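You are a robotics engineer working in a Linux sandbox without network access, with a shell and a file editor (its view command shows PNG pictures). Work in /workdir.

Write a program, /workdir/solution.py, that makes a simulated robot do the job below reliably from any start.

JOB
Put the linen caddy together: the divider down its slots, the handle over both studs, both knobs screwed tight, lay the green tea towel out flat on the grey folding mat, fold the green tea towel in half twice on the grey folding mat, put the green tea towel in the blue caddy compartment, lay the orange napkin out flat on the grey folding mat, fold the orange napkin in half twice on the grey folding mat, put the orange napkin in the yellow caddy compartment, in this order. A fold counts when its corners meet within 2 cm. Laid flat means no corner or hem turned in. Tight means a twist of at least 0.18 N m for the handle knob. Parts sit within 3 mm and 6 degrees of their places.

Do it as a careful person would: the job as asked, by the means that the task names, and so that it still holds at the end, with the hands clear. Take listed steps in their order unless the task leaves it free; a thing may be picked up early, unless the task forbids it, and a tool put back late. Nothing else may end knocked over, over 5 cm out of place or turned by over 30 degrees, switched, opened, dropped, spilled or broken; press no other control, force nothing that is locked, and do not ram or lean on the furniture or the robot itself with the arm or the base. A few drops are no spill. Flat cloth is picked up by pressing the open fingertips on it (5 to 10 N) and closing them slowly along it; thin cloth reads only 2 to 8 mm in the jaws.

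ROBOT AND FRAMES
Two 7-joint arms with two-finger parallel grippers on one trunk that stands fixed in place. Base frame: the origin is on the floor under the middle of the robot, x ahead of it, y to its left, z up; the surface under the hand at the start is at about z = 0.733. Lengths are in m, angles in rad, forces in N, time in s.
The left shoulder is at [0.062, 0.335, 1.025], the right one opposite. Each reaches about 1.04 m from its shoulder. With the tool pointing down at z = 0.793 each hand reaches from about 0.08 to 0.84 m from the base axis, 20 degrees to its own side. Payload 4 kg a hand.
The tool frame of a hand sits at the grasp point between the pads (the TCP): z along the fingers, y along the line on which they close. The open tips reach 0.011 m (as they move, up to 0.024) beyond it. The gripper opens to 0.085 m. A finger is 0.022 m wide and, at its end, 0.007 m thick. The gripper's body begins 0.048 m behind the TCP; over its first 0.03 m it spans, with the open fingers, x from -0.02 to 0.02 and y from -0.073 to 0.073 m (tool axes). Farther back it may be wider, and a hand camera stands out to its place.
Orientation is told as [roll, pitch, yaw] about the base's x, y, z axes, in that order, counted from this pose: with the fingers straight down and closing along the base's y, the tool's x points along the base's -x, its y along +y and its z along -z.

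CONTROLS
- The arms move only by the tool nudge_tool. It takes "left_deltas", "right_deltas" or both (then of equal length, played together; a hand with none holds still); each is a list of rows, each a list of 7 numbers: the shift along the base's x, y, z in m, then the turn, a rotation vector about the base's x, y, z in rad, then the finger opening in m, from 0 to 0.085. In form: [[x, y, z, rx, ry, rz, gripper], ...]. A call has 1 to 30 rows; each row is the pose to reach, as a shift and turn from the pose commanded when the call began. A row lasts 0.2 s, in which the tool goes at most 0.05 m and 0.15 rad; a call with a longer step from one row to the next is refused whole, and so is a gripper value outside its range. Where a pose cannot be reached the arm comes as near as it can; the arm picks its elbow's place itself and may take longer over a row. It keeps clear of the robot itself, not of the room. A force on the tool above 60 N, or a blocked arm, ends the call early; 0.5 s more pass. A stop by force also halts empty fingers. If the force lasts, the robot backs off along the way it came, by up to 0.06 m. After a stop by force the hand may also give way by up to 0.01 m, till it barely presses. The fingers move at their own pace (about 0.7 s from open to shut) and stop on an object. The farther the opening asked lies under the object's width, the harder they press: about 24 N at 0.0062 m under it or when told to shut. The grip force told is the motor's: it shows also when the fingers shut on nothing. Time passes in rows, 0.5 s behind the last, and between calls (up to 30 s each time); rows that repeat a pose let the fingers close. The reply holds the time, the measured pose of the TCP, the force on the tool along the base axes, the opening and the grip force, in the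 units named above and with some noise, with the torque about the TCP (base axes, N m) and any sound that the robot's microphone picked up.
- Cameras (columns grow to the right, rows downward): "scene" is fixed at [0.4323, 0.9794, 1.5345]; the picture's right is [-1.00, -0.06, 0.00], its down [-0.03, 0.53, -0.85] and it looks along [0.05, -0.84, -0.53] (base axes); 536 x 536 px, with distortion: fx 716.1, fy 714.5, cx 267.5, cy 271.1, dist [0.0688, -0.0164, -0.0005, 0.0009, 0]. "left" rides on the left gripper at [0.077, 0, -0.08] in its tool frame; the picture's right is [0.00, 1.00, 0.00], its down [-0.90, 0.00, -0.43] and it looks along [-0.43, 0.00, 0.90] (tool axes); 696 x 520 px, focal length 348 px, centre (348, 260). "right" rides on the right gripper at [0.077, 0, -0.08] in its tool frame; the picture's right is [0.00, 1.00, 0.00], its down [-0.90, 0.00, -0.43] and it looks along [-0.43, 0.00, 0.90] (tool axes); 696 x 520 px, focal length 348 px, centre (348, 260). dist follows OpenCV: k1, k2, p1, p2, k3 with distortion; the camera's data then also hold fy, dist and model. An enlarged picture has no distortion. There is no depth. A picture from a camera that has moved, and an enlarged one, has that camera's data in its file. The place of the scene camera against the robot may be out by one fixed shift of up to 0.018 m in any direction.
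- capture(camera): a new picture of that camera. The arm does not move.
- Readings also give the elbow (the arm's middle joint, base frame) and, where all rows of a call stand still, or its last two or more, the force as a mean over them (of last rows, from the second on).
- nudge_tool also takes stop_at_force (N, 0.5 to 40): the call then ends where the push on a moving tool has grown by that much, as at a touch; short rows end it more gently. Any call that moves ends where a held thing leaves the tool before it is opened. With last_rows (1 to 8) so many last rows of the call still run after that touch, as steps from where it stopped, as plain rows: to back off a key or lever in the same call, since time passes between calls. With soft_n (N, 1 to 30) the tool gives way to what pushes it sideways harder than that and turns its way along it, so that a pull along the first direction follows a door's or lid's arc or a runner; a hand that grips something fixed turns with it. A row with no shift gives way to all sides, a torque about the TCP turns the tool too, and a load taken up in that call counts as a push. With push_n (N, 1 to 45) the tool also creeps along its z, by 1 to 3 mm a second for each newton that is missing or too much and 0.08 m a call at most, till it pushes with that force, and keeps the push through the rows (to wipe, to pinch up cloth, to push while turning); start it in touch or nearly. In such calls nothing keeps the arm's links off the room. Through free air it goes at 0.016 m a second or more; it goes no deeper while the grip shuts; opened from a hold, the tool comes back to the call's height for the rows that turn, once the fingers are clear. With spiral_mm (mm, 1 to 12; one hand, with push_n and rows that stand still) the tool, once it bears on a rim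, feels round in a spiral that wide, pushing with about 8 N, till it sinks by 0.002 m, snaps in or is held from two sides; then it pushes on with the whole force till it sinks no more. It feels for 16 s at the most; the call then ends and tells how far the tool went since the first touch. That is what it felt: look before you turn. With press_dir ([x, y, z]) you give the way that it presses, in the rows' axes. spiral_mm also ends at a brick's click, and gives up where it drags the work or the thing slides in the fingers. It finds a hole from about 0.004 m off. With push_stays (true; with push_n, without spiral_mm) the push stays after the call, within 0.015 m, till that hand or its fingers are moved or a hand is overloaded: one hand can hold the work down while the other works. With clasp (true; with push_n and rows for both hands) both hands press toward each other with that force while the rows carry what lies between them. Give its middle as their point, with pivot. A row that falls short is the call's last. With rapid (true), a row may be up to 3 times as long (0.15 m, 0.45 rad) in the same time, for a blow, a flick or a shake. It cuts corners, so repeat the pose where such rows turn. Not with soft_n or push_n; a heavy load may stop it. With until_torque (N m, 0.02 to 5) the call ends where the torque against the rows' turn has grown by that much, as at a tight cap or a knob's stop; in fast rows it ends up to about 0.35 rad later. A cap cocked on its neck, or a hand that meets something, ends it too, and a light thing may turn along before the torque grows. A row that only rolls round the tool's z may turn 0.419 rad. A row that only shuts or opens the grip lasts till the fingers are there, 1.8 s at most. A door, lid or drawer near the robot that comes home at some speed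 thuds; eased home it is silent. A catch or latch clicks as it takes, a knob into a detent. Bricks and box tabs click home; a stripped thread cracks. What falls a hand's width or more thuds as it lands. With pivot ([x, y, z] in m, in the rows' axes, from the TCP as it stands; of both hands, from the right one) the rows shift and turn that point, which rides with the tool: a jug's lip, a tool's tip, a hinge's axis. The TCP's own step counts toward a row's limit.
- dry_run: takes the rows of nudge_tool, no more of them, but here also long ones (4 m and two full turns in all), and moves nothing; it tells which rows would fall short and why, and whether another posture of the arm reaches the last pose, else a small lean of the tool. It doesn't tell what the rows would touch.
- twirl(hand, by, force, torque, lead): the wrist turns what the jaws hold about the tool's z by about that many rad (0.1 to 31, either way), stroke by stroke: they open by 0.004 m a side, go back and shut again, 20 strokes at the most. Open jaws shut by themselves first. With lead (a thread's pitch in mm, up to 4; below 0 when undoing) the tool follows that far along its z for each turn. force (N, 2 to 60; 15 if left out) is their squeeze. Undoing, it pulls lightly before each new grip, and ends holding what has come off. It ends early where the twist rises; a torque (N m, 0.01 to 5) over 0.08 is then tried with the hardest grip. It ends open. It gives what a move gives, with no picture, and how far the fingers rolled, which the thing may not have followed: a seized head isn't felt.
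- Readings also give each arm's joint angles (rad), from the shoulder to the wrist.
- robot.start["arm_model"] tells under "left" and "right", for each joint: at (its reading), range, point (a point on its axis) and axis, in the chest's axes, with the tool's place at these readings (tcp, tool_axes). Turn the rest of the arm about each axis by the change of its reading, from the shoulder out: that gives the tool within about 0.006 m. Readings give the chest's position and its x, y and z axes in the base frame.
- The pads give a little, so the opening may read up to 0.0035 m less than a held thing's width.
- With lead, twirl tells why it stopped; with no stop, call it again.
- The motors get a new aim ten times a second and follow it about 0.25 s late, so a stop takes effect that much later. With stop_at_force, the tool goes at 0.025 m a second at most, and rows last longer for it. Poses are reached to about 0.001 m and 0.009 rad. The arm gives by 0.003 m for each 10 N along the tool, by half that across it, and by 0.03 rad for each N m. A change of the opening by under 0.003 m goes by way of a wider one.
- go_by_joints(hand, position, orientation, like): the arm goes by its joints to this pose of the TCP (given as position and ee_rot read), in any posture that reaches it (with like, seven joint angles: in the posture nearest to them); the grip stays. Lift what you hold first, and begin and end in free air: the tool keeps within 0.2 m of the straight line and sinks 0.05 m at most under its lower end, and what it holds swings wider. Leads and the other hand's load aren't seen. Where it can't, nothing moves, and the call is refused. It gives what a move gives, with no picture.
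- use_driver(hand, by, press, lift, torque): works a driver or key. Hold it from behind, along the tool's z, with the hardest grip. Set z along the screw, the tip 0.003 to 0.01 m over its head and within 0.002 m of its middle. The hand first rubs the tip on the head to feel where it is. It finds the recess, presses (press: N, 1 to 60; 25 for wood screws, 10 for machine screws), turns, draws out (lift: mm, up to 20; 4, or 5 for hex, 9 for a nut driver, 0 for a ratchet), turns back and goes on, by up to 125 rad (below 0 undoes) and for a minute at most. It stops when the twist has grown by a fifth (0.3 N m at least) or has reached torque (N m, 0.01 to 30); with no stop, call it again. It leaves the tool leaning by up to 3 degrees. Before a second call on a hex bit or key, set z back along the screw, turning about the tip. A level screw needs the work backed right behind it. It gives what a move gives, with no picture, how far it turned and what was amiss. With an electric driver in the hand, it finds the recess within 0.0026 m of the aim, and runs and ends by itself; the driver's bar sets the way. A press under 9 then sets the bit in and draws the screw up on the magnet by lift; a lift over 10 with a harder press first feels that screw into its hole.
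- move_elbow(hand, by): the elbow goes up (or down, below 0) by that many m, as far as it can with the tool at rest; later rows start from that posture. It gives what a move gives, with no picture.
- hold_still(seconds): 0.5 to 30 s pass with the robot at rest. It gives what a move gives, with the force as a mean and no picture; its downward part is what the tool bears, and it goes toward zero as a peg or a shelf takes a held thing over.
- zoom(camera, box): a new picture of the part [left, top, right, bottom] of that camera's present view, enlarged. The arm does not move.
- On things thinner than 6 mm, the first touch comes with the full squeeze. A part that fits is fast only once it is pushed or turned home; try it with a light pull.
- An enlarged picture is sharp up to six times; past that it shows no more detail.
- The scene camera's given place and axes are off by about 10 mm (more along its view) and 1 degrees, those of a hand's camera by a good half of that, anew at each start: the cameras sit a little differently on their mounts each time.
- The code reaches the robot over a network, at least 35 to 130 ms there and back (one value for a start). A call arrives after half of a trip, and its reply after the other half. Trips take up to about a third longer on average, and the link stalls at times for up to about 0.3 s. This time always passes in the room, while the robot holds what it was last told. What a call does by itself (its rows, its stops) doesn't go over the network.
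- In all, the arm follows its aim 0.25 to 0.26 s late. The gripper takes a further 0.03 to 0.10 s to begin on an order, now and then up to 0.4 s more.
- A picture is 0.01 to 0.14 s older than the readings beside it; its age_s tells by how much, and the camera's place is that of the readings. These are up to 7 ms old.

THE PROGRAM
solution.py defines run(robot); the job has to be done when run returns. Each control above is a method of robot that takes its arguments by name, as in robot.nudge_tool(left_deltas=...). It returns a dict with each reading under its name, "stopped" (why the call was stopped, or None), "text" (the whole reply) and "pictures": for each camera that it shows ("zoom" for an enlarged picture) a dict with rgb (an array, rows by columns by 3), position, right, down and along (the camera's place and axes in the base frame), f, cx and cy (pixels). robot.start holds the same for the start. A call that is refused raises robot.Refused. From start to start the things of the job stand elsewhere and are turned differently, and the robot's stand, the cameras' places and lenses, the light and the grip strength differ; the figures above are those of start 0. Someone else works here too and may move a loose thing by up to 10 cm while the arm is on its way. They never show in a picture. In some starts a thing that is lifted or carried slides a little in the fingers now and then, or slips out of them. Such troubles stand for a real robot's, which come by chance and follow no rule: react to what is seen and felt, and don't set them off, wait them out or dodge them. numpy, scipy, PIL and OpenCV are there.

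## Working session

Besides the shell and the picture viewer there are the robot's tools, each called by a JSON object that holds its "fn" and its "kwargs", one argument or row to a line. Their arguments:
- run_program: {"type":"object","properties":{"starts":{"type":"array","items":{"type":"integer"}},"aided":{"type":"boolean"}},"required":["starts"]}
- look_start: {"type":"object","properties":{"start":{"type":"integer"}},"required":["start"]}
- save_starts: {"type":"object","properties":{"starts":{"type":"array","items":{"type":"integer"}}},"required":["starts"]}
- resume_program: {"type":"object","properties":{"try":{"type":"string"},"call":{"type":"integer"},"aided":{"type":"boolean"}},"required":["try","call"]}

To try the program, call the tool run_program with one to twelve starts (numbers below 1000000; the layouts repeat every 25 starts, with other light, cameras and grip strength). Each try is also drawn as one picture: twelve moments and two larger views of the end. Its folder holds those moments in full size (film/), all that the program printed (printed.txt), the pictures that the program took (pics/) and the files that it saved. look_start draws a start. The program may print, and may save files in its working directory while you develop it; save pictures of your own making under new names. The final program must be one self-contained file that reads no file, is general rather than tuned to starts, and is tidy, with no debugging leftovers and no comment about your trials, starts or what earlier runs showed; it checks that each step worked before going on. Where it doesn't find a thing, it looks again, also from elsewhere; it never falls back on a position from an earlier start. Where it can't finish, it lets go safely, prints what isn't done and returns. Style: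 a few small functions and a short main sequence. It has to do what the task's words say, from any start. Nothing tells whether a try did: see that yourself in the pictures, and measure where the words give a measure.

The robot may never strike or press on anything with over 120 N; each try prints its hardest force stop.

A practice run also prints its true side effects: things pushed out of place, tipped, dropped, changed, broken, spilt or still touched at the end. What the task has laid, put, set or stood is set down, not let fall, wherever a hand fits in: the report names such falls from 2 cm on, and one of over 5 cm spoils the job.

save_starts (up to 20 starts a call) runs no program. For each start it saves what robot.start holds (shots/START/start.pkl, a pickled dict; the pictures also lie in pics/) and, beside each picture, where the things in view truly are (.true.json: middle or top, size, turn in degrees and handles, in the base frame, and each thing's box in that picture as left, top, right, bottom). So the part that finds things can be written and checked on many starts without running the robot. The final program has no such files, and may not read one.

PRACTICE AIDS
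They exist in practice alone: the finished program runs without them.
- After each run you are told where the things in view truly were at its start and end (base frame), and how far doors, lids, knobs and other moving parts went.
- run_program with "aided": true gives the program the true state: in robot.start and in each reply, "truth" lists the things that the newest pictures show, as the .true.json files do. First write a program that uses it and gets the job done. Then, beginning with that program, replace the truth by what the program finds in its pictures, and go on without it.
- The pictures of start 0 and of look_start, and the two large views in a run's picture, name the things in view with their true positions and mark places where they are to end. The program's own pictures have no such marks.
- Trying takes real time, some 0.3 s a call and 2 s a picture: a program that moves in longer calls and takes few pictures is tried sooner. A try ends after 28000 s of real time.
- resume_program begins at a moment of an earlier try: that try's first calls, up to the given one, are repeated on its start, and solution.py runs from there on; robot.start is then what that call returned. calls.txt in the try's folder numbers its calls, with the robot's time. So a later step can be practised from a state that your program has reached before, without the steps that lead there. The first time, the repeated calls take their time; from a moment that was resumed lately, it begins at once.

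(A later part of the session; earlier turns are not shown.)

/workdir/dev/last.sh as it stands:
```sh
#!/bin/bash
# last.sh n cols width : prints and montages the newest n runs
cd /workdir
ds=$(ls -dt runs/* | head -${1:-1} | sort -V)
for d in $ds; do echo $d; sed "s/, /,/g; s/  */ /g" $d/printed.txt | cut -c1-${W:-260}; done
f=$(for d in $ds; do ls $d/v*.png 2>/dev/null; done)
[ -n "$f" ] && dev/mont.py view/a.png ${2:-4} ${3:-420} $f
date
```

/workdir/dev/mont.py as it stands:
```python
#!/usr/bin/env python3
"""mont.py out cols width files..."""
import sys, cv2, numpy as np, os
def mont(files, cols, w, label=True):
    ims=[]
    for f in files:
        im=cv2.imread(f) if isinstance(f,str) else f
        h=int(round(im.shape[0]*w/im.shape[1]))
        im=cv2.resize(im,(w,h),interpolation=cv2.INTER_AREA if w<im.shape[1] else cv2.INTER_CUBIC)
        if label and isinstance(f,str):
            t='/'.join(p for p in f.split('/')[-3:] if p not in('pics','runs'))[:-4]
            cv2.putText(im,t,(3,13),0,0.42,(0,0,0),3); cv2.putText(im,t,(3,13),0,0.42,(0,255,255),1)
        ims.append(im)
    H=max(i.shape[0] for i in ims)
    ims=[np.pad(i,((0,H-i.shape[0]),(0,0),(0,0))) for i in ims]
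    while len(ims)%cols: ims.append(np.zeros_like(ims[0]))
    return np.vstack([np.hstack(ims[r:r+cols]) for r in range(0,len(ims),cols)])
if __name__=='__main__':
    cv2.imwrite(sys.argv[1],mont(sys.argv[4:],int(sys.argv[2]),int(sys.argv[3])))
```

{"fn": "run_program", "kwargs": {
  "starts": [3,11,6,20],
  "aided": true
}}

```text
start 3: the program ran to its end; ended at 73 s after 40 calls; force stops 0; side effects: none; picture: runs/036_start3/film.png
truly, at the start (base frame, m): caddy divider middle [0.616, -0.199, 0.761], turned 92.0 degrees; caddy handle middle [0.417, -0.148, 0.741], turned -90.0 degrees; handle knob middle [0.462, -0.345, 0.744], turned -47.0 degrees; handle knob middle [0.624, -0.361, 0.744], turned -37.0 degrees; green tea towel middle [0.408, 0.165, 0.746], its own corners [[0.402, 0.256, 0.731], [0.363, 0.202, 0.735], [0.502, 0.066, 0.731], [0.533, 0.121, 0.732]], 28% lying open; grey folding mat top [0.55, -0.185, 0.733], turned -90.0 degrees; blue caddy compartment top [0.429, -0.545, 0.736], turned -90.0 degrees; orange napkin middle [0.716, 0.169, 0.75], its own corners [[0.747, 0.2, 0.73], [0.798, 0.142, 0.758], [0.791, 0.128, 0.751], [0.62, 0.226, 0.731]], 23% lying open; yellow caddy compartment top [0.672, -0.545, 0.736], turned -90.0 degrees; fountain tower middle [0.49, 0.378, 0.797], turned -90.0 degrees; fountain auger middle [0.585, 0.398, 0.819], turned -90.0 degrees; peg stand middle [0.585, 0.398, 0.741], turned -90.0 degrees; linen caddy middle [0.54, -0.545, 0.805], turned -90.0 degrees; small tier middle [0.375, 0.393, 0.743], turned -90.0 degrees; medium tier middle [0.475, 0.483, 0.743], turned -90.0 degrees
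truly, at the end (base frame, m): caddy divider middle [0.633, -0.195, 0.74], turned 96.0 degrees; caddy handle middle [0.417, -0.148, 0.741], turned -90.0 degrees; handle knob middle [0.462, -0.345, 0.744], turned -47.0 degrees; handle knob middle [0.624, -0.361, 0.744], turned -37.0 degrees; green tea towel middle [0.408, 0.165, 0.746], its own corners [[0.402, 0.256, 0.731], [0.363, 0.202, 0.735], [0.502, 0.066, 0.731], [0.533, 0.121, 0.732]], 28% lying open; grey folding mat top [0.55, -0.185, 0.733], turned -90.0 degrees; blue caddy compartment top [0.429, -0.545, 0.736], turned -90.0 degrees; orange napkin middle [0.716, 0.169, 0.75], its own corners [[0.747, 0.2, 0.73], [0.798, 0.142, 0.758], [0.791, 0.128, 0.751], [0.62, 0.226, 0.731]], 23% lying open; yellow caddy compartment top [0.672, -0.545, 0.736], turned -90.0 degrees; fountain tower middle [0.49, 0.378, 0.797], turned -90.0 degrees; linen caddy middle [0.54, -0.545, 0.805], turned -90.0 degrees; fountain crown middle [0.35, 0.498, 0.742], turned -90.0 degrees; small tier middle [0.375, 0.393, 0.743], turned -90.0 degrees; fountain auger middle [0.585, 0.398, 0.819], turned -90.0 degrees; medium tier middle [0.475, 0.483, 0.743], turned -90.0 degrees; tier spacer middle [0.34, 0.593, 0.738], turned -90.0 degrees

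start 11: the program ran to its end; ended at 141 s after 71 calls; force stops 0; side effects: none; picture: runs/036_start11/film.png
truly, at the start (base frame, m): caddy divider middle [0.327, -0.205, 0.761], turned 87.0 degrees; caddy handle middle [0.584, -0.222, 0.741], turned 6.0 degrees; handle knob middle [0.362, -0.456, 0.744], turned 138.0 degrees; handle knob middle [0.505, -0.376, 0.744], turned 36.0 degrees; green tea towel middle [0.294, 0.027, 0.747], its own corners [[0.287, 0.116, 0.731], [0.251, 0.057, 0.733], [0.389, -0.057, 0.734], [0.313, 0.005, 0.781]], 26% lying open; grey folding mat top [0.5, -0.285, 0.733], turned -90.0 degrees; blue caddy compartment top [0.378, -0.645, 0.736], turned -90.0 degrees; orange napkin middle [0.58, 0.085, 0.746], its own corners [[0.623, 0.095, 0.732], [0.668, 0.046, 0.734], [0.582, -0.029, 0.731], [0.518, 0.2, 0.732]], 31% lying open; yellow caddy compartment top [0.621, -0.645, 0.736], turned -90.0 degrees; linen caddy middle [0.49, -0.645, 0.805], turned -90.0 degrees; fountain tower middle [0.44, 0.278, 0.797], turned -90.0 degrees; fountain auger middle [0.535, 0.297, 0.819], turned -90.0 degrees; small tier middle [0.325, 0.293, 0.743], turned -90.0 degrees
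truly, at the end (base frame, m): caddy divider middle [0.511, -0.644, 0.764], turned 90.0 degrees; caddy handle middle [0.51, -0.171, 0.741], turned 6.0 degrees; handle knob middle [0.362, -0.456, 0.744], turned 138.0 degrees; handle knob middle [0.505, -0.376, 0.744], turned 36.0 degrees; green tea towel middle [0.294, 0.027, 0.747], its own corners [[0.287, 0.116, 0.731], [0.251, 0.057, 0.732], [0.389, -0.057, 0.734], [0.313, 0.005, 0.781]], 26% lying open; grey folding mat top [0.5, -0.285, 0.733], turned -90.0 degrees; blue caddy compartment top [0.379, -0.645, 0.736], turned -90.0 degrees; orange napkin middle [0.58, 0.085, 0.746], its own corners [[0.623, 0.095, 0.732], [0.668, 0.046, 0.734], [0.582, -0.029, 0.731], [0.518, 0.2, 0.732]], 31% lying open; yellow caddy compartment top [0.622, -0.645, 0.736], turned -90.0 degrees; fountain base middle [0.44, 0.533, 0.772], turned -90.0 degrees; fountain crown middle [0.3, 0.398, 0.742], turned -90.0 degrees; tier spacer middle [0.29, 0.492, 0.738], turned -90.0 degrees; fountain auger middle [0.535, 0.297, 0.819], turned -90.0 degrees; tier spacer middle [0.29, 0.572, 0.738], turned -90.0 degrees; linen caddy middle [0.49, -0.645, 0.805], turned -90.0 degrees; leaflet middle [0.689, 0.533, 0.863], turned -90.0 degrees

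start 6: the program ran to its end; ended at 267 s after 120 calls; force stops 0; side effects: green towel is still touched; picture: runs/036_start6/film.png
truly, at the start (base frame, m): caddy divider middle [0.769, -0.275, 0.761], turned -43.0 degrees; caddy handle middle [0.668, -0.131, 0.741], turned -6.0 degrees; handle knob middle [0.518, -0.296, 0.744], turned 41.0 degrees; handle knob middle [0.634, -0.26, 0.744], turned 119.0 degrees; green tea towel middle [0.492, 0.18, 0.747], its own corners [[0.475, 0.269, 0.731], [0.44, 0.197, 0.732], [0.589, 0.089, 0.731], [0.626, 0.186, 0.732]], 28% lying open; grey folding mat top [0.65, -0.185, 0.733], turned -90.0 degrees; blue caddy compartment top [0.529, -0.545, 0.736], turned -90.0 degrees; orange napkin middle [0.76, 0.183, 0.749], its own corners [[0.788, 0.201, 0.73], [0.819, 0.133, 0.734], [0.832, 0.182, 0.75], [0.663, 0.271, 0.731]], 24% lying open; yellow caddy compartment top [0.772, -0.545, 0.736], turned -90.0 degrees; fountain tower middle [0.59, 0.378, 0.797], turned -90.0 degrees; fountain auger middle [0.685, 0.398, 0.819], turned -90.0 degrees; small tier middle [0.475, 0.393, 0.743], turned -90.0 degrees; peg stand middle [0.685, 0.398, 0.741], turned -90.0 degrees; medium tier middle [0.575, 0.483, 0.743], turned -90.0 degrees; linen caddy middle [0.64, -0.545, 0.805], turned -90.0 degrees
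truly, at the end (base frame, m): caddy divider middle [0.664, -0.542, 0.764], turned -90.0 degrees; caddy handle middle [0.663, -0.543, 0.858], turned -90.0 degrees; handle knob middle [0.664, -0.659, 0.883], turned 43.0 degrees; handle knob middle [0.663, -0.425, 0.883], turned 119.0 degrees; green tea towel middle [0.704, -0.128, 0.741], its own corners [[0.821, -0.312, 0.747], [0.689, -0.126, 0.734], [0.599, 0.094, 0.734], [0.543, -0.135, 0.744]], 36% lying open; grey folding mat top [0.65, -0.185, 0.733], turned -90.0 degrees; blue caddy compartment top [0.532, -0.542, 0.736], turned -90.0 degrees; orange napkin middle [0.759, 0.183, 0.749], its own corners [[0.788, 0.201, 0.73], [0.819, 0.133, 0.734], [0.832, 0.181, 0.75], [0.663, 0.271, 0.731]], 24% lying open; yellow caddy compartment top [0.775, -0.541, 0.736], turned -90.0 degrees; linen caddy middle [0.643, -0.542, 0.805], turned -90.0 degrees

start 20: the program ran to its end; ended at 73 s after 39 calls; force stops 0; side effects: none; picture: runs/036_start20/film.png
truly, at the start (base frame, m): caddy divider middle [0.577, -0.195, 0.761], turned 94.0 degrees; caddy handle middle [0.329, -0.192, 0.741], turned -100.0 degrees; handle knob middle [0.443, -0.157, 0.744], turned 69.0 degrees; handle knob middle [0.432, -0.334, 0.744], turned -70.0 degrees; green tea towel middle [0.351, 0.122, 0.747], its own corners [[0.332, 0.21, 0.731], [0.307, 0.143, 0.731], [0.44, 0.016, 0.731], [0.489, 0.082, 0.732]], 29% lying open; grey folding mat top [0.5, -0.235, 0.733], turned -90.0 degrees; blue caddy compartment top [0.379, -0.595, 0.736], turned -90.0 degrees; orange napkin middle [0.65, 0.127, 0.746], its own corners [[0.686, 0.146, 0.731], [0.724, 0.081, 0.736], [0.712, 0.067, 0.735], [0.568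, 0.227, 0.731]], 28% lying open; yellow caddy compartment top [0.622, -0.595, 0.736], turned -90.0 degrees; linen caddy middle [0.49, -0.595, 0.805], turned -90.0 degrees; fountain tower middle [0.44, 0.328, 0.797], turned -90.0 degrees; fountain auger middle [0.535, 0.348, 0.819], turned -90.0 degrees; peg stand middle [0.535, 0.348, 0.741], turned -90.0 degrees; small tier middle [0.325, 0.343, 0.743], turned -90.0 degrees
truly, at the end (base frame, m): caddy divider middle [0.601, -0.517, 0.772], turned 60.0 degrees; caddy handle middle [0.329, -0.192, 0.741], turned -100.0 degrees; handle knob middle [0.443, -0.157, 0.744], turned 69.0 degrees; handle knob middle [0.432, -0.334, 0.744], turned -70.0 degrees; green tea towel middle [0.351, 0.122, 0.747], its own corners [[0.332, 0.21, 0.731], [0.307, 0.143, 0.731], [0.44, 0.016, 0.731], [0.489, 0.082, 0.732]], 29% lying open; grey folding mat top [0.5, -0.235, 0.733], turned -90.0 degrees; blue caddy compartment top [0.379, -0.595, 0.736], turned -90.0 degrees; orange napkin middle [0.65, 0.127, 0.746], its own corners [[0.686, 0.146, 0.731], [0.724, 0.081, 0.736], [0.712, 0.067, 0.735], [0.568, 0.227, 0.731]], 28% lying open; yellow caddy compartment top [0.622, -0.595, 0.736], turned -90.0 degrees; linen caddy middle [0.49, -0.595, 0.805], turned -90.0 degrees; fountain tower middle [0.44, 0.328, 0.797], turned -90.0 degrees
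```

```bash
cd /workdir; W=400 dev/last.sh 4 4 380
```

```text
runs/036_start3
Traceback (most recent call last):
 File "solution.py",line 504,in seat_part
 rig.travel({RIGHT: shifted(over,0.015 * UP)},clear=0.96)
 ~~~~~~~~~~^^^^^^^^^^^^^^^^^^^^^^^^^^^^^^^^^^^^^^^^^^^^^^^^
 File "solution.py",line 156,in travel
 self.go({h: [over(h,self.pose(h)),over(h,p),p] for h,p in targets.items()},grip)
 ~~~~~~~^^^^^^^^^^^^^^^^^^^^^^^^^^^^^^^^^^^^^^^^^^^^^^^^^^^^^^^^^^^^^^^^^^^^^^^^^^^^^^^
 File "solution.py",line 150,in go
 raise Failed(f"a move was cut short ({self.last['stopped']})")
<run_path>.Failed: a move was cut short (stopped in row 7 (right hand): the held thing left the tool; the commanded pose is now the measured one)
38 s 
runs/036_start6
[87 t=188.5] assembled
[93] pinch r w=3.0 off=54 lean=0.00; [104] pinch r w=2.0 off=28 lean=0.05; [113] pinch l w=2.5 off=33 lean=0.05; taut 0.454; 205 s 
runs/036_start11
Traceback (most recent call last):
 File "solution.py",line 779,in run
 mat=quick(rig)
 File "solution.py",line 767,in quick
 seat_part(rig,part,rig.pose(RIGHT),place,1.5*np.pi)
 ~~~~~~~~~^^^^^^^^^^^^^^^^^^^^^^^^^^^^^^^^^^^^^^^^^^
 File "solution.py",line 514,in seat_part
 raise Failed(f"the {part.name} did not go into its place")
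<run_path>.Failed: the handle did not go into its place
67 s 
runs/036_start20
Traceback (most recent call last):
 File "solution.py",line 505,in seat_part
 rig.settle(RIGHT,over)
 ~~~~~~~~~~^^^^^^^^^^^^^
 File "solution.py",line 163,in settle
 self.go({hand: target})
 ~~~~~~~^^^^^^^^^^^^^^^^
 File "solution.py",line 150,in go
 raise Failed(f"a move was cut short ({self.last['stopped']})")
<run_path>.Failed: a move was cut short (stopped in row 1 (right hand): the held thing left the tool; the commanded pose is now the measured one)
35 s 
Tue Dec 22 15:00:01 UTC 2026
```

```bash
cd /workdir && ls src dev && wc -l src/*.py && cat src/a_rig.py src/b_see.py
```

```text
dev:
__pycache__
aided_asm.py
base.py
build.sh
cl.py
fold1.py
hooks.py
last.sh
m_asm.py
m_t.py
mont.py
off.py
pipe1.py
probes.sh
t_cal.py
t_col.py
util.py

src:
a_rig.py
b_see.py
c_caddy.py
d_cloth.py
  191 src/a_rig.py
  120 src/b_see.py
  237 src/c_caddy.py
  172 src/d_cloth.py
  720 total
"""Puts the linen caddy together, then lays out, folds and stows the tea towel and the napkin."""
from collections import namedtuple

import cv2
import numpy as np
from scipy.ndimage import binary_fill_holes, gaussian_filter1d, maximum_filter1d
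from scipy.optimize import least_squares
from scipy.spatial.transform import Rotation

LEFT, RIGHT = HANDS = "left", "right"
OTHER = {LEFT: RIGHT, RIGHT: LEFT}
SIDE = {LEFT: 1, RIGHT: -1}
SHOULDER = {h: np.array([0.06, 0.33 * SIDE[h], 1.025]) for h in HANDS}
CAMERA_OUT = {LEFT: 1.5 * np.pi, RIGHT: 0.5 * np.pi}  # the yaws that turn each camera away from the other hand
WRIST_NEAREST, WRIST_FARTHEST, WRIST_TO_TCP = 0.27, 0.722, 0.31
FINGERS_DOWN = np.diag([-1.0, 1.0, -1.0])
CAMERA_PLACE, CAMERA_AXES = np.array([0.077, 0, -0.08]), np.array([[0, 1, 0], [-0.9, 0, -0.43], [-0.43, 0, 0.9]])
OPEN, TIP = 0.085, 0.023
AHEAD, ASIDE, UP = np.eye(3)
MAT_Z, TRAVEL_Z = 0.733, 0.94


class Failed(Exception):
    """A step that did not work."""


def unit(v):
    return np.asarray(v, float) / (np.linalg.norm(v) + 1e-12)


def heading(v):
    return np.arctan2(v[1], v[0])


def toward(angle):
    return np.array([np.cos(angle), np.sin(angle), 0.0])


def at(point, z=0.0):
    return np.array([point[0], point[1], z])


def apart(a, b):
    """The level distance between points."""
    return np.linalg.norm(np.asarray(a)[..., :2] - np.asarray(b)[..., :2], axis=-1)


def retry(times, step, *args):
    for left in reversed(range(times)):
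        try:
            return step(*args)
        except Failed as trouble:
            if not left:
                raise
            print(f"Trying again: {trouble}.")


# ---------------------------------------------------------------- moving

def pose(point, yaw, lean=(0, 0)):
    """x, y, z, the yaw, and the angles by which the fingers point off the vertical toward x and y."""
    return np.array([*point[:3], yaw, lean[0], lean[1]], float)


def shifted(p, by):
    return np.r_[p[:3] + by, p[3:]]


def level(p, z):
    return shifted(p, UP * (z - p[2]))


def axes_of(p):
    return (Rotation.from_rotvec([p[5], -p[4], 0]) * Rotation.from_rotvec([0, 0, p[3]])).as_matrix() @ FINGERS_DOWN


def reaching(hand, point, yaw, lean=(0, 0), way=None, offset=(0, 0, 0)):
    """The pose that has the point at this offset in the tool frame and leans no more than the arm's reach asks."""
    way = unit((point[:3] - SHOULDER[hand])[:2] if way is None else way[:2])
    for more in [*sorted(np.arange(-1.2, 1.2, 0.02), key=abs), 0]:
        p = pose(point, yaw, np.asarray(lean)[:2] + more * way)
        axes = axes_of(p)
        p = shifted(p, -axes @ offset)
        if WRIST_NEAREST < np.linalg.norm(p[:3] - WRIST_TO_TCP * axes[:, 2] - SHOULDER[hand]) < WRIST_FARTHEST:
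            break
    return p


def wrist_yaw(hand, point, yaw, prefer=np.pi, period=np.pi):
    """Of the yaws a period apart, the one that the wrist allows there and that is nearest the preferred one."""
    low = heading(point[:2] - SHOULDER[hand][:2]) + 0.3
    options = np.arange(low + (yaw - low) % period, low + 2 * np.pi - 0.6, period)
    return options[np.argmin(np.abs(options - prefer))] if len(options) else low


class Rig:
    """The robot with its newest readings and its cameras' corrections, moved by absolute poses."""

    def __init__(self, robot):
        self.robot, self.last = robot, robot.start
        self.grip = dict.fromkeys(HANDS, OPEN)
        self.shut = dict.fromkeys(HANDS, 0.0)
        self.mount = dict.fromkeys(HANDS, np.zeros(6))
        self.gains = dict.fromkeys(HANDS, np.ones(3))

    def call(self, name, **args):
        try:
            self.last = getattr(self.robot, name)(**args)
        except self.robot.Refused as refusal:
            raise Failed(f"the robot refused a move ({refusal})") from refusal
        return self.last

    def read(self, hand, what):
        return np.array(self.last[f"{hand}_{what}"])

    def pose(self, hand):
        point = self.read(hand, "position")
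        turn = Rotation.from_euler("xyz", self.read(hand, "ee_rot"))
        fingers = turn.apply(-UP)
        lean = unit(fingers[:2]) * np.arccos(np.clip(-fingers[2], -1, 1))
        yaw = (Rotation.from_rotvec([-lean[1], lean[0], 0]) * turn).as_rotvec()[2]
        about = heading(point - SHOULDER[hand]) + np.pi - SIDE[hand] * self.read(hand, "joint angles")[6]
        return pose(point, yaw + 2 * np.pi * np.round((about - yaw) / (2 * np.pi)), lean)

    def move(self, paths, grip=None, speed=0.22, **options):
        """Takes each hand through its poses, the hands in step. True if nothing stopped it."""
        paths = {h: np.vstack([self.pose(h), p]) for h, p in paths.items()}
        steps = np.array([np.diff(p, axis=0) for p in paths.values()])
        turns = np.abs(steps[..., 3]) + np.linalg.norm(steps[..., 4:], axis=-1)
        rows = np.maximum(np.linalg.norm(steps[..., :3], axis=-1) / (0.2 * speed), turns / 0.14).max(axis=0)
        knots = np.r_[0, np.cumsum(rows + 1e-6)]
        times = np.linspace(0, knots[-1], int(np.ceil(knots[-1])) + 1)
        paths = {h: np.column_stack([np.interp(times, knots, c) for c in p.T]) for h, p in paths.items()}
        if grip is not None:
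            self.grip.update(dict.fromkeys(paths, grip))
        for first in range(0, len(times) - 1, 30):
            deltas = {f"{h}_deltas": [self.row(p[first], q, self.grip[h]) for q in p[first + 1:first + 31]]
                      for h, p in paths.items()}
            if self.call("nudge_tool", **deltas, **options)["stopped"]:
                return False
        return True

    @staticmethod
    def row(start, end, opening):
        turn = Rotation.from_matrix(axes_of(end) @ axes_of(start).T).as_rotvec()
        return [float(v) for v in (*(end - start)[:3], *turn, opening)]

    def go(self, paths, grip=None, speed=0.22):
        if not self.move(paths, grip, speed):
            raise Failed(f"a move was cut short ({self.last['stopped']})")

    def travel(self, targets, grip=None, clear=TRAVEL_Z):
        """Up to a clear height, across, and down."""
        def over(hand, p):
            return reaching(hand, at(p, max(p[2], clear)), p[3], p[4:])
        self.go({h: [over(h, self.pose(h)), over(h, p), p] for h, p in targets.items()}, grip)

    def settle(self, hand, target):
        for _ in range(3):
            error = self.pose(hand) - target
            if np.linalg.norm(error[:2]) < 0.0006 and np.abs(error[2:] * [8, 1, 1, 1]).max() < 0.008:
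                return
            self.go({hand: target})

    def lower(self, hand, z, force, speed=0.025):
        """Straight down till the hand bears on something; the height at which it ends."""
        self.move({hand: level(self.pose(hand), z)}, speed=speed, stop_at_force=force)
        return self.pose(hand)[2]

    def fingers(self, hands, opening):
        self.grip.update(dict.fromkeys(hands, opening))
        self.call("nudge_tool", **{f"{h}_deltas": [[0.0] * 6 + [float(opening)]] for h in hands})

    def width(self, hand):
        return self.read(hand, "opening") - self.shut[hand]

    def park(self, hand):
        rest = pose([0.36, 0.46, 1.12] if hand == LEFT else [0.4, -0.56, 1.05], self.pose(hand)[3])
        rest[3] = np.clip(rest[3], 0.4, 5.2)
        if apart(self.pose(hand), rest) > 0.02:
            self.travel({hand: rest})

    def view(self, hand):
        return View(self.robot.capture(camera=hand)["pictures"][hand], self.mount[hand], self.gains[hand])

    def look(self, hand, point, height, yaw, slant=0.23):
        """A picture from this height over the point; with no slant, from straight above it."""
        yaw = wrist_yaw(hand, point, yaw, period=2 * np.pi)
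        offset = CAMERA_PLACE + self.mount[hand][:3] @ CAMERA_AXES + [-slant * height, 0, height]
        self.travel({hand: reaching(hand, point, yaw, offset=offset)}, OPEN)
        return self.view(hand)


# ---------------------------------------------------------------- seeing

# Hue from and to (a full circle is 180), and the least saturation.
COLOURS = {"red": (-8, 7, 95), "orange": (7, 15, 140), "yellow": (19, 29, 130), "green": (36, 58, 70),
           "mint": (59, 85, 38), "blue": (97, 115, 65)}


def disc(radius):
    return cv2.getStructuringElement(cv2.MORPH_ELLIPSE, (2 * radius + 1,) * 2)


def opened(mask, radius):
    return cv2.morphologyEx(mask.astype(np.uint8), cv2.MORPH_OPEN, disc(radius)) > 0


def closed(mask, radius):
    return cv2.morphologyEx(mask.astype(np.uint8), cv2.MORPH_CLOSE, disc(radius)) > 0


def coloured(rgb, colour):
    low, high, saturation = COLOURS[colour]
    hsv = cv2.cvtColor(rgb, cv2.COLOR_RGB2HSV)
    return ((hsv[..., 0] / 2 - low) % 180 <= high - low) & (hsv[..., 1] * 255 > saturation) & (hsv[..., 2] > 18)


class View:
    """A hand camera's picture, with its colour cast and its place on the mount put right."""

    def __init__(self, picture, mount, gains):
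        self.picture = picture
        self.rgb = cv2.GaussianBlur((picture["rgb"] * gains).astype(np.float32), (0, 0), 0.8)
        self.f, self.centre = picture["f"], np.array([picture["cx"], picture["cy"]]) - 0.5
        self.remount(mount)

    def remount(self, mount):
        axes = np.array([self.picture[k] for k in ("right", "down", "along")])
        self.eye = self.picture["position"] + mount[:3] @ axes
        self.axes = Rotation.from_rotvec(mount[3:]).as_matrix() @ axes
        return self

    def pixels(self, points):
        local = (points - self.eye) @ self.axes.T
        return self.centre + self.f * local[..., :2] / np.maximum(local[..., 2:], 1e-3)

    def rays(self, pixels):
        return np.insert((pixels - self.centre) / self.f, 2, 1, axis=-1) @ self.axes

    def unhidden(self):
        """Where the picture is not taken up by the hand's own fingers."""
        dark = self.rgb.max(axis=2) < 0.45 * np.median(self.rgb.max(axis=2)[:300])
        dark[:300] = False
        labels = cv2.connectedComponents(closed(dark, 4).astype(np.uint8))[1]
        fingers = np.isin(labels, labels[-1][dark[-1]])
        return cv2.dilate(fingers.astype(np.uint8), disc(5)) == 0


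class Plan:
    """A view redrawn from above for the level of its middle: rows run along x, columns along y."""

    def __init__(self, view, middle, half, step=0.001):
        self.step, self.corner = step, middle - [half, half, 0]
        cells = np.moveaxis(np.indices((int(2 * half / step) + 1,) * 2), 0, -1)
        pixels = view.pixels(self.points(cells)).astype(np.float32)
        self.rgb = cv2.remap(view.rgb, pixels, None, cv2.INTER_LINEAR)
        self.seen = cv2.remap(view.unhidden().astype(np.float32), pixels, None, cv2.INTER_LINEAR) > 0.99

    def points(self, cells):
        return self.corner + np.insert(np.asarray(cells) * self.step, 2, 0, axis=-1)

    def cells(self, points):
        cells = np.rint((points - self.corner)[..., :2] / self.step).astype(int)
        return tuple(np.moveaxis(np.clip(cells, 0, len(self.seen) - 1), -1, 0))

    def outlines(self, mask):
        """The outlines of a mask's patches, the largest first."""
        found = cv2.findContours(mask.astype(np.uint8), cv2.RETR_EXTERNAL, cv2.CHAIN_APPROX_NONE)[0]
        return [self.points(c[:, 0, ::-1]) for c in sorted(found, key=cv2.contourArea, reverse=True) if len(c) > 20]


class Box:
    """The smallest rectangle round level points: its middle, length, width and the way along its length."""

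    def __init__(self, points):
        (x, y), size, degrees = cv2.minAreaRect(np.float32(points[:, :2] * 1000))
        self.middle = np.array([x / 1000, y / 1000, points[0, 2]])
        self.width, self.length = np.sort(size) / 1000
        self.along = toward(np.radians(degrees + 90 * (size[1] > size[0])))


def spot(view, near, radius, within, by_colour=False):
    """The middle of the round spot near a point that stands out most from an even surround, or None."""
    step = radius / 10
    plan = Plan(view, near, within + 2 * radius, step)
    shade = np.log(plan.rgb + 15)
    shade -= 0.9 * by_colour * shade.mean(axis=2, keepdims=True)
    reach = np.hypot(*np.indices((41, 41)) - 20)
    core, ring = (np.float32(k / k.sum()) for k in (reach <= 10, (reach > 14) & (reach <= 19)))
    inside, around = cv2.filter2D(shade, -1, core), cv2.filter2D(shade, -1, ring)
    uneven = np.sqrt(np.abs(cv2.filter2D(shade ** 2, -1, ring) - around ** 2).sum(axis=2))
    score = (np.linalg.norm(inside - around, axis=2) - 2 * uneven)[20:-20, 20:-20]
    row, column = np.unravel_index(score.argmax(), score.shape)
    window = np.s_[row:row + 41, column:column + 41]
    if score.max() < 0.05 or not plan.seen[window].all():
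        return None
    contrast = (shade[window] - around[row + 20, column + 20]) @ (inside - around)[row + 20, column + 20]
    outlines = plan.outlines((contrast > 0.55 * np.median(contrast[core > 0])) & (reach < 16))
    spot.score = score.max()  # DEV
    return Box(outlines[0]).middle + [row * step, column * step, 0] if outlines else None


def fit_mount(views, sightings, marks):
    """The shift and turn of a camera on its mount that make its sightings (view, mark, pixel) of marks agree."""
    def misses(guess):
        places = np.c_[guess[6:].reshape(-1, 2), marks[:, 2]]
        seen = [views[v].remount(guess[:6]).pixels(places[m]) - pixel for v, m, pixel in sightings]
        return np.r_[np.ravel(seen), guess[:3] / 0.02, guess[3:6] / 0.04]
    fit = least_squares(misses, np.r_[np.zeros(6), marks[:, :2].ravel()], loss="soft_l1", f_scale=0.5, x_scale=0.001)
    return fit.x[:6], np.percentile(np.abs(fit.fun), 80)
```

```bash
cd /workdir && cat src/c_caddy.py
```

```text
# ---------------------------------------------------------------- finding the things on the table

FLOOR_Z, STUD_Z, STUD_SPAN, SLOT_FROM_END = 0.736, 0.868, 0.234, 0.254
LEAST_TURN = 25  # rad that a knob must have run down its stud before a stiff twist means that it is tight
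# Colour, length, width, top when lying on the mat, and the TCP's height to take it, once it has entered and when seated.
Part = namedtuple("Part", "name colour length width top take_z enter_z seat_z")
DIVIDER = Part("divider", "red", 0.212, 0.015, 0.789, 0.782, 0.893, 0.785)
HANDLE = Part("handle", "mint", 0.264, 0.026, 0.749, 0.758, 0.9, 0.875)
KNOB = Part("knob", None, 0.03, 0.03, 0.748, 0.760, 0.903, 0.8985)
PROBES = sorted(((along, across) for along in range(-3, 4) for across in (-1, 0, 1)), key=lambda p: np.hypot(*p))
OVERVIEWS = (([0.56, -0.3, MAT_Z], 0.45), ([0.5, -0.3, MAT_Z], np.pi), ([0.55, -0.25, MAT_Z], 1.5 * np.pi),
             ([0.55, -0.5, MAT_Z], 0.5 * np.pi))


def search(rig, name, find):
    """What find makes of the first overview in which it finds anything."""
    for point, yaw in OVERVIEWS:
        found = find(rig.look(RIGHT, np.array(point), 0.55, yaw))
        if found is not None:
            return found
    raise Failed(f"the {name} is nowhere to be seen")


def table_plan(view, z):
    return Plan(view, np.array([0.55, -0.3, z]), 0.55, 0.002)


def mat_in(view):
    """The mat: the largest even grey patch. Its colour comes with it."""
    plan = table_plan(view, MAT_Z)
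    shade = np.log(plan.rgb + 1)
    dull = plan.seen & (np.ptp(shade, axis=2) < 0.2)
    dull[:, :200] = dull[:, 400:] = dull[:200] = dull[350:] = False
    grey = np.median(plan.rgb[dull], axis=0)
    shade = cv2.blur(shade - np.log(grey + 1), (3, 3))
    for outline in plan.outlines(opened((np.ptp(shade, axis=2) < 0.07) & (np.abs(shade[..., 1] + 0.1) < 0.35), 6))[:1]:
        mat = Box(outline)
        mat.grey, mat.low, mat.high = grey, *np.percentile(outline, [2, 98], axis=0)
        if 0.5 < mat.length < 0.62 and 0.4 < mat.width < 0.5:
            return mat
    return None


def floor_in(view, colour):
    plan = table_plan(view, FLOOR_Z)
    boxes = [Box(o) for o in plan.outlines(opened(coloured(plan.rgb, colour), 2))[:1]]
    return boxes[0] if boxes and boxes[0].width > 0.1 else None


def slot_in(view):
    """The middle of the strip between the caddy's two floors and the way along it."""
    blue, yellow = floor_in(view, "blue"), floor_in(view, "yellow")
    if blue is None or yellow is None:
        return None
    ways = [toward(heading(blue.along) + quarter * np.pi / 2) for quarter in range(4)]
    quarter = np.argmax(np.dot(ways, yellow.middle - blue.middle))
    end = blue.middle - ways[quarter] * (blue.width if quarter % 2 else blue.length) / 2
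    return end + ways[quarter] * SLOT_FROM_END, np.cross(UP, ways[quarter])


def find_stud(rig, near):
    near = at(near, STUD_Z)
    for height in (0.16, 0.15, 0.19):
        found = spot(rig.look(RIGHT, near, height, 0.5 * np.pi, 0), near, 0.0032, 0.02, by_colour=True)
        if found is not None and apart(found, near) < 0.005:
            return found
        near = near if found is None else found
    raise Failed("a stud is not to be seen")


def stud_places(rig):
    middle = search(rig, "caddy", slot_in)[0]
    slot = slot_in(rig.look(RIGHT, middle, 0.38, 0.5 * np.pi, 0.17))
    if slot is None:
        raise Failed("the caddy is not where it was seen")
    return [slot[0] + slot[1] * STUD_SPAN * end for end in (-0.5, 0.5)]


def part_in(plan, part, mat, near):
    """The box of the loose part nearest to a point, or None."""
    if part.colour:
        mask = closed(coloured(plan.rgb, part.colour), 2)
    else:
        value = plan.rgb.max(axis=2)
        mask = plan.seen & (value < 0.55 * cv2.medianBlur(np.uint8(value.clip(0, 255)), int(0.04 / plan.step) * 2 + 1))
        mask = binary_fill_holes(closed(mask, round(0.004 / plan.step)))
    boxes = [Box(o) for o in plan.outlines(opened(mask, round(0.003 / plan.step)))]
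    boxes = [b for b in boxes if -0.008 < b.length - part.length < 0.012 + 0.15 * part.length
             and b.width > 0.8 * part.width and np.all(b.middle[:2] > mat.low[:2] - [0.01, 0.0])
             and np.all(b.middle[:2] < mat.high[:2] + [0.01, 0.1])]
    return min(boxes, key=lambda b: apart(b.middle, near), default=None)


def holes_in(view, box):
    return [spot(view, box.middle + box.along * STUD_SPAN * end, 0.0045, 0.015) for end in (-0.5, 0.5)]


def find_part(rig, mat, part):
    return search(rig, part.name, lambda view: part_in(table_plan(view, part.top), part, mat, mat.middle))


def calibrate(rig, mat, hand):
    """Finds how the hand's camera sits on its mount from the handle's holes, seen from all round."""
    box = find_part(rig, mat, HANDLE)
    marks = np.array([box.middle + box.along * STUD_SPAN * end for end in (-0.5, 0.5)])
    rig.park(OTHER[hand])
    aim = min(marks, key=lambda m: apart(m, SHOULDER[hand] + 0.3 * AHEAD)) * 0.4 + box.middle * 0.6
    views, sightings = [], []
    for turn, height in ((0.5, 0.38), (1.7, 0.27), (2.9, 0.4), (4.1, 0.27), (5.3, 0.35)):
        views.append(rig.look(hand, aim, height, heading(aim - SHOULDER[hand]) + turn))
        sightings += [(len(views) - 1, m, views[-1].pixels(p)) for m, p in enumerate(holes_in(views[-1], box))
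                      if p is not None]
    rig.park(LEFT)
    mount, miss = fit_mount(views, sightings, marks) if len(sightings) > 5 else (None, np.inf)
    if miss > 0.6:
        raise Failed("the handle's holes were not seen well from all round")
    plans = [Plan(view, mat.middle, 0.2, 0.005) for view in views]
    grey = np.median(np.vstack([plan.rgb[plan.seen] for plan in plans]), axis=0)
    rig.mount[hand], rig.gains[hand] = mount, rig.gains[hand] * 125 / grey


# ---------------------------------------------------------------- putting the caddy together

def knob_yaw(rig, box, post, plan):
    """The yaw that keeps the hand and its camera off the caddy's post and the fingers off dark things."""
    def room(yaw):
        x, y = -toward(yaw), toward(yaw + np.pi / 2)
        corners = box.middle + np.array([0.095 * x, -0.065 * x, 0.06 * y, -0.06 * y, 0.08 * x + 0.04 * y, 0.08 * x - 0.04 * y])
        under = plan.rgb[plan.cells(box.middle + np.outer([-0.035, 0.035], y))].min() / np.median(plan.rgb)
        return min(apart(corners, post).min(), 0.06) + 0.1 * min(under, 0.6) - 0.001 * abs(yaw - np.pi / 2)
    return max(heading(box.middle - SHOULDER[RIGHT]) + np.arange(0.4, 5.9, 0.1), key=room)


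def take_part(rig, mat, part, post):
    """Picks the part up after a last look from close by. Gives the pose of the grip."""
    box = find_part(rig, mat, part)
    for _ in range(4):
        yaw = 0.5 * np.pi if part is KNOB else wrist_yaw(RIGHT, box.middle, heading(box.along), 1.5 * np.pi)
        view = rig.look(RIGHT, box.middle, 0.27, yaw, 0 if part is KNOB else 0.38)
        plan = Plan(view, box.middle, 0.25)
        aim, box = box, part_in(plan, part, mat, box.middle) or find_part(rig, mat, part)
        if apart(aim.middle, box.middle) < 0.015 and apart(rig.pose(RIGHT), box.middle) < 0.15:
            break
    if part is KNOB:
        yaw = knob_yaw(rig, box, post, plan)
    else:
        holes = holes_in(view, box) if part is HANDLE else [None]
        if all(h is not None for h in holes):
            box.middle, box.along = np.mean(holes, axis=0), unit(holes[1] - holes[0])
        yaw = wrist_yaw(RIGHT, box.middle, heading(box.along), yaw)
    grip = reaching(RIGHT, at(box.middle, part.take_z), yaw)
    rig.travel({RIGHT: shifted(grip, 0.045 * UP)}, part.width + 0.024)
    rig.settle(RIGHT, shifted(grip, 0.045 * UP))
    if rig.lower(RIGHT, part.take_z, 8) > part.take_z + 0.004:
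        raise Failed(f"the fingers met something on the way to the {part.name}")
    rig.settle(RIGHT, grip)
    rig.fingers([RIGHT], 0)
    if abs(rig.width(RIGHT) - part.width + 0.001) > 0.003:
        rig.fingers([RIGHT], OPEN)
        raise Failed(f"the {part.name} is not in the fingers")
    return rig.pose(RIGHT)


def feel_down(rig, start, z, force):
    """Lowers the held part to a height, trying a little to each side where it catches. True if it gets there."""
    for probe in PROBES:
        above = shifted(level(start, rig.pose(RIGHT)[2]), axes_of(start) @ np.r_[probe, -3] * [0.0013, 0.001, 0.0013])
        if any(probe):
            rig.go({RIGHT: [level(rig.pose(RIGHT), above[2]), above]}, speed=0.02)
            rig.settle(RIGHT, above)
        if rig.lower(RIGHT, z - 0.003, force, 0.008) < z:
            return True
    return False


def spiral_down(rig, start, z, force):
    """As feel_down, for a part that is held firmly enough to be pressed on."""
    for width in (3, 4):
        if rig.lower(RIGHT, z - 0.003, 2 * force) > z:
            rig.call("nudge_tool", right_deltas=[[0.0] * 7] * 2, push_n=8, spiral_mm=width)
        if rig.pose(RIGHT)[2] < z:
            return True
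        rig.go({RIGHT: [level(rig.pose(RIGHT), start[2]), start]})
    return False


def seat_part(rig, part, grip, place, yaw):
    """Lowers the held part into its place, or else lays it back."""
    pitch = grip[4:] @ toward(grip[3])[:2]
    over = pose(at(place, 0.914), yaw, pitch * toward(yaw))
    rig.travel({RIGHT: shifted(over, 0.015 * UP)}, clear=0.96)
    rig.settle(RIGHT, over)
    seated = ((spiral_down if part is KNOB else feel_down)(rig, over, part.enter_z, 1.5)
              and feel_down(rig, rig.pose(RIGHT), part.seat_z + 0.0025, 4.5)
              and abs(rig.lower(RIGHT, part.seat_z - 0.008, 6, 0.008) - part.seat_z) < 0.003)
    if not seated:
        rig.travel({RIGHT: shifted(grip, 0.03 * UP)}, clear=0.96)
        rig.lower(RIGHT, grip[2] - 0.005, 4)
    rig.fingers([RIGHT], part.width + 0.02)
    if not seated:
        raise Failed(f"the {part.name} did not go into its place")


def fit_bar(rig, mat, part):
    far, near = (find_stud(rig, place) for place in stud_places(rig))
    grip = take_part(rig, mat, part, near)
    middle = (far + near) / 2
    seat_part(rig, part, grip, middle, wrist_yaw(RIGHT, middle, heading(near - far), grip[3]))


def fit_knob(rig, mat, end):
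    places = stud_places(rig)
    stud = find_stud(rig, places[end])
    seat_part(rig, KNOB, take_part(rig, mat, KNOB, places[1]), stud, 2.6)


def tighten(rig):
    """Screws the knob between the fingers down till it is tight. One that binds on the way is backed off."""
    turned = 0
    for _ in range(10):
        reply = rig.call("twirl", hand=RIGHT, by=31, lead=1.0, torque=0.25)
        turned += abs(reply["fingers rolled"])
        if reply["stopped"] and turned < LEAST_TURN:
            turned -= abs(rig.call("twirl", hand=RIGHT, by=-min(turned + 0.1, 6), lead=-1.0)["fingers rolled"])
        elif "torque asked" in (reply["stopped"] or ""):
            return
    raise Failed("a knob does not get tight")


def assemble(rig, mat):
    for part in (DIVIDER, HANDLE):
        retry(5, fit_bar, rig, mat, part)
    for end in (0, 1):
        retry(5, fit_knob, rig, mat, end)
        tighten(rig)
```

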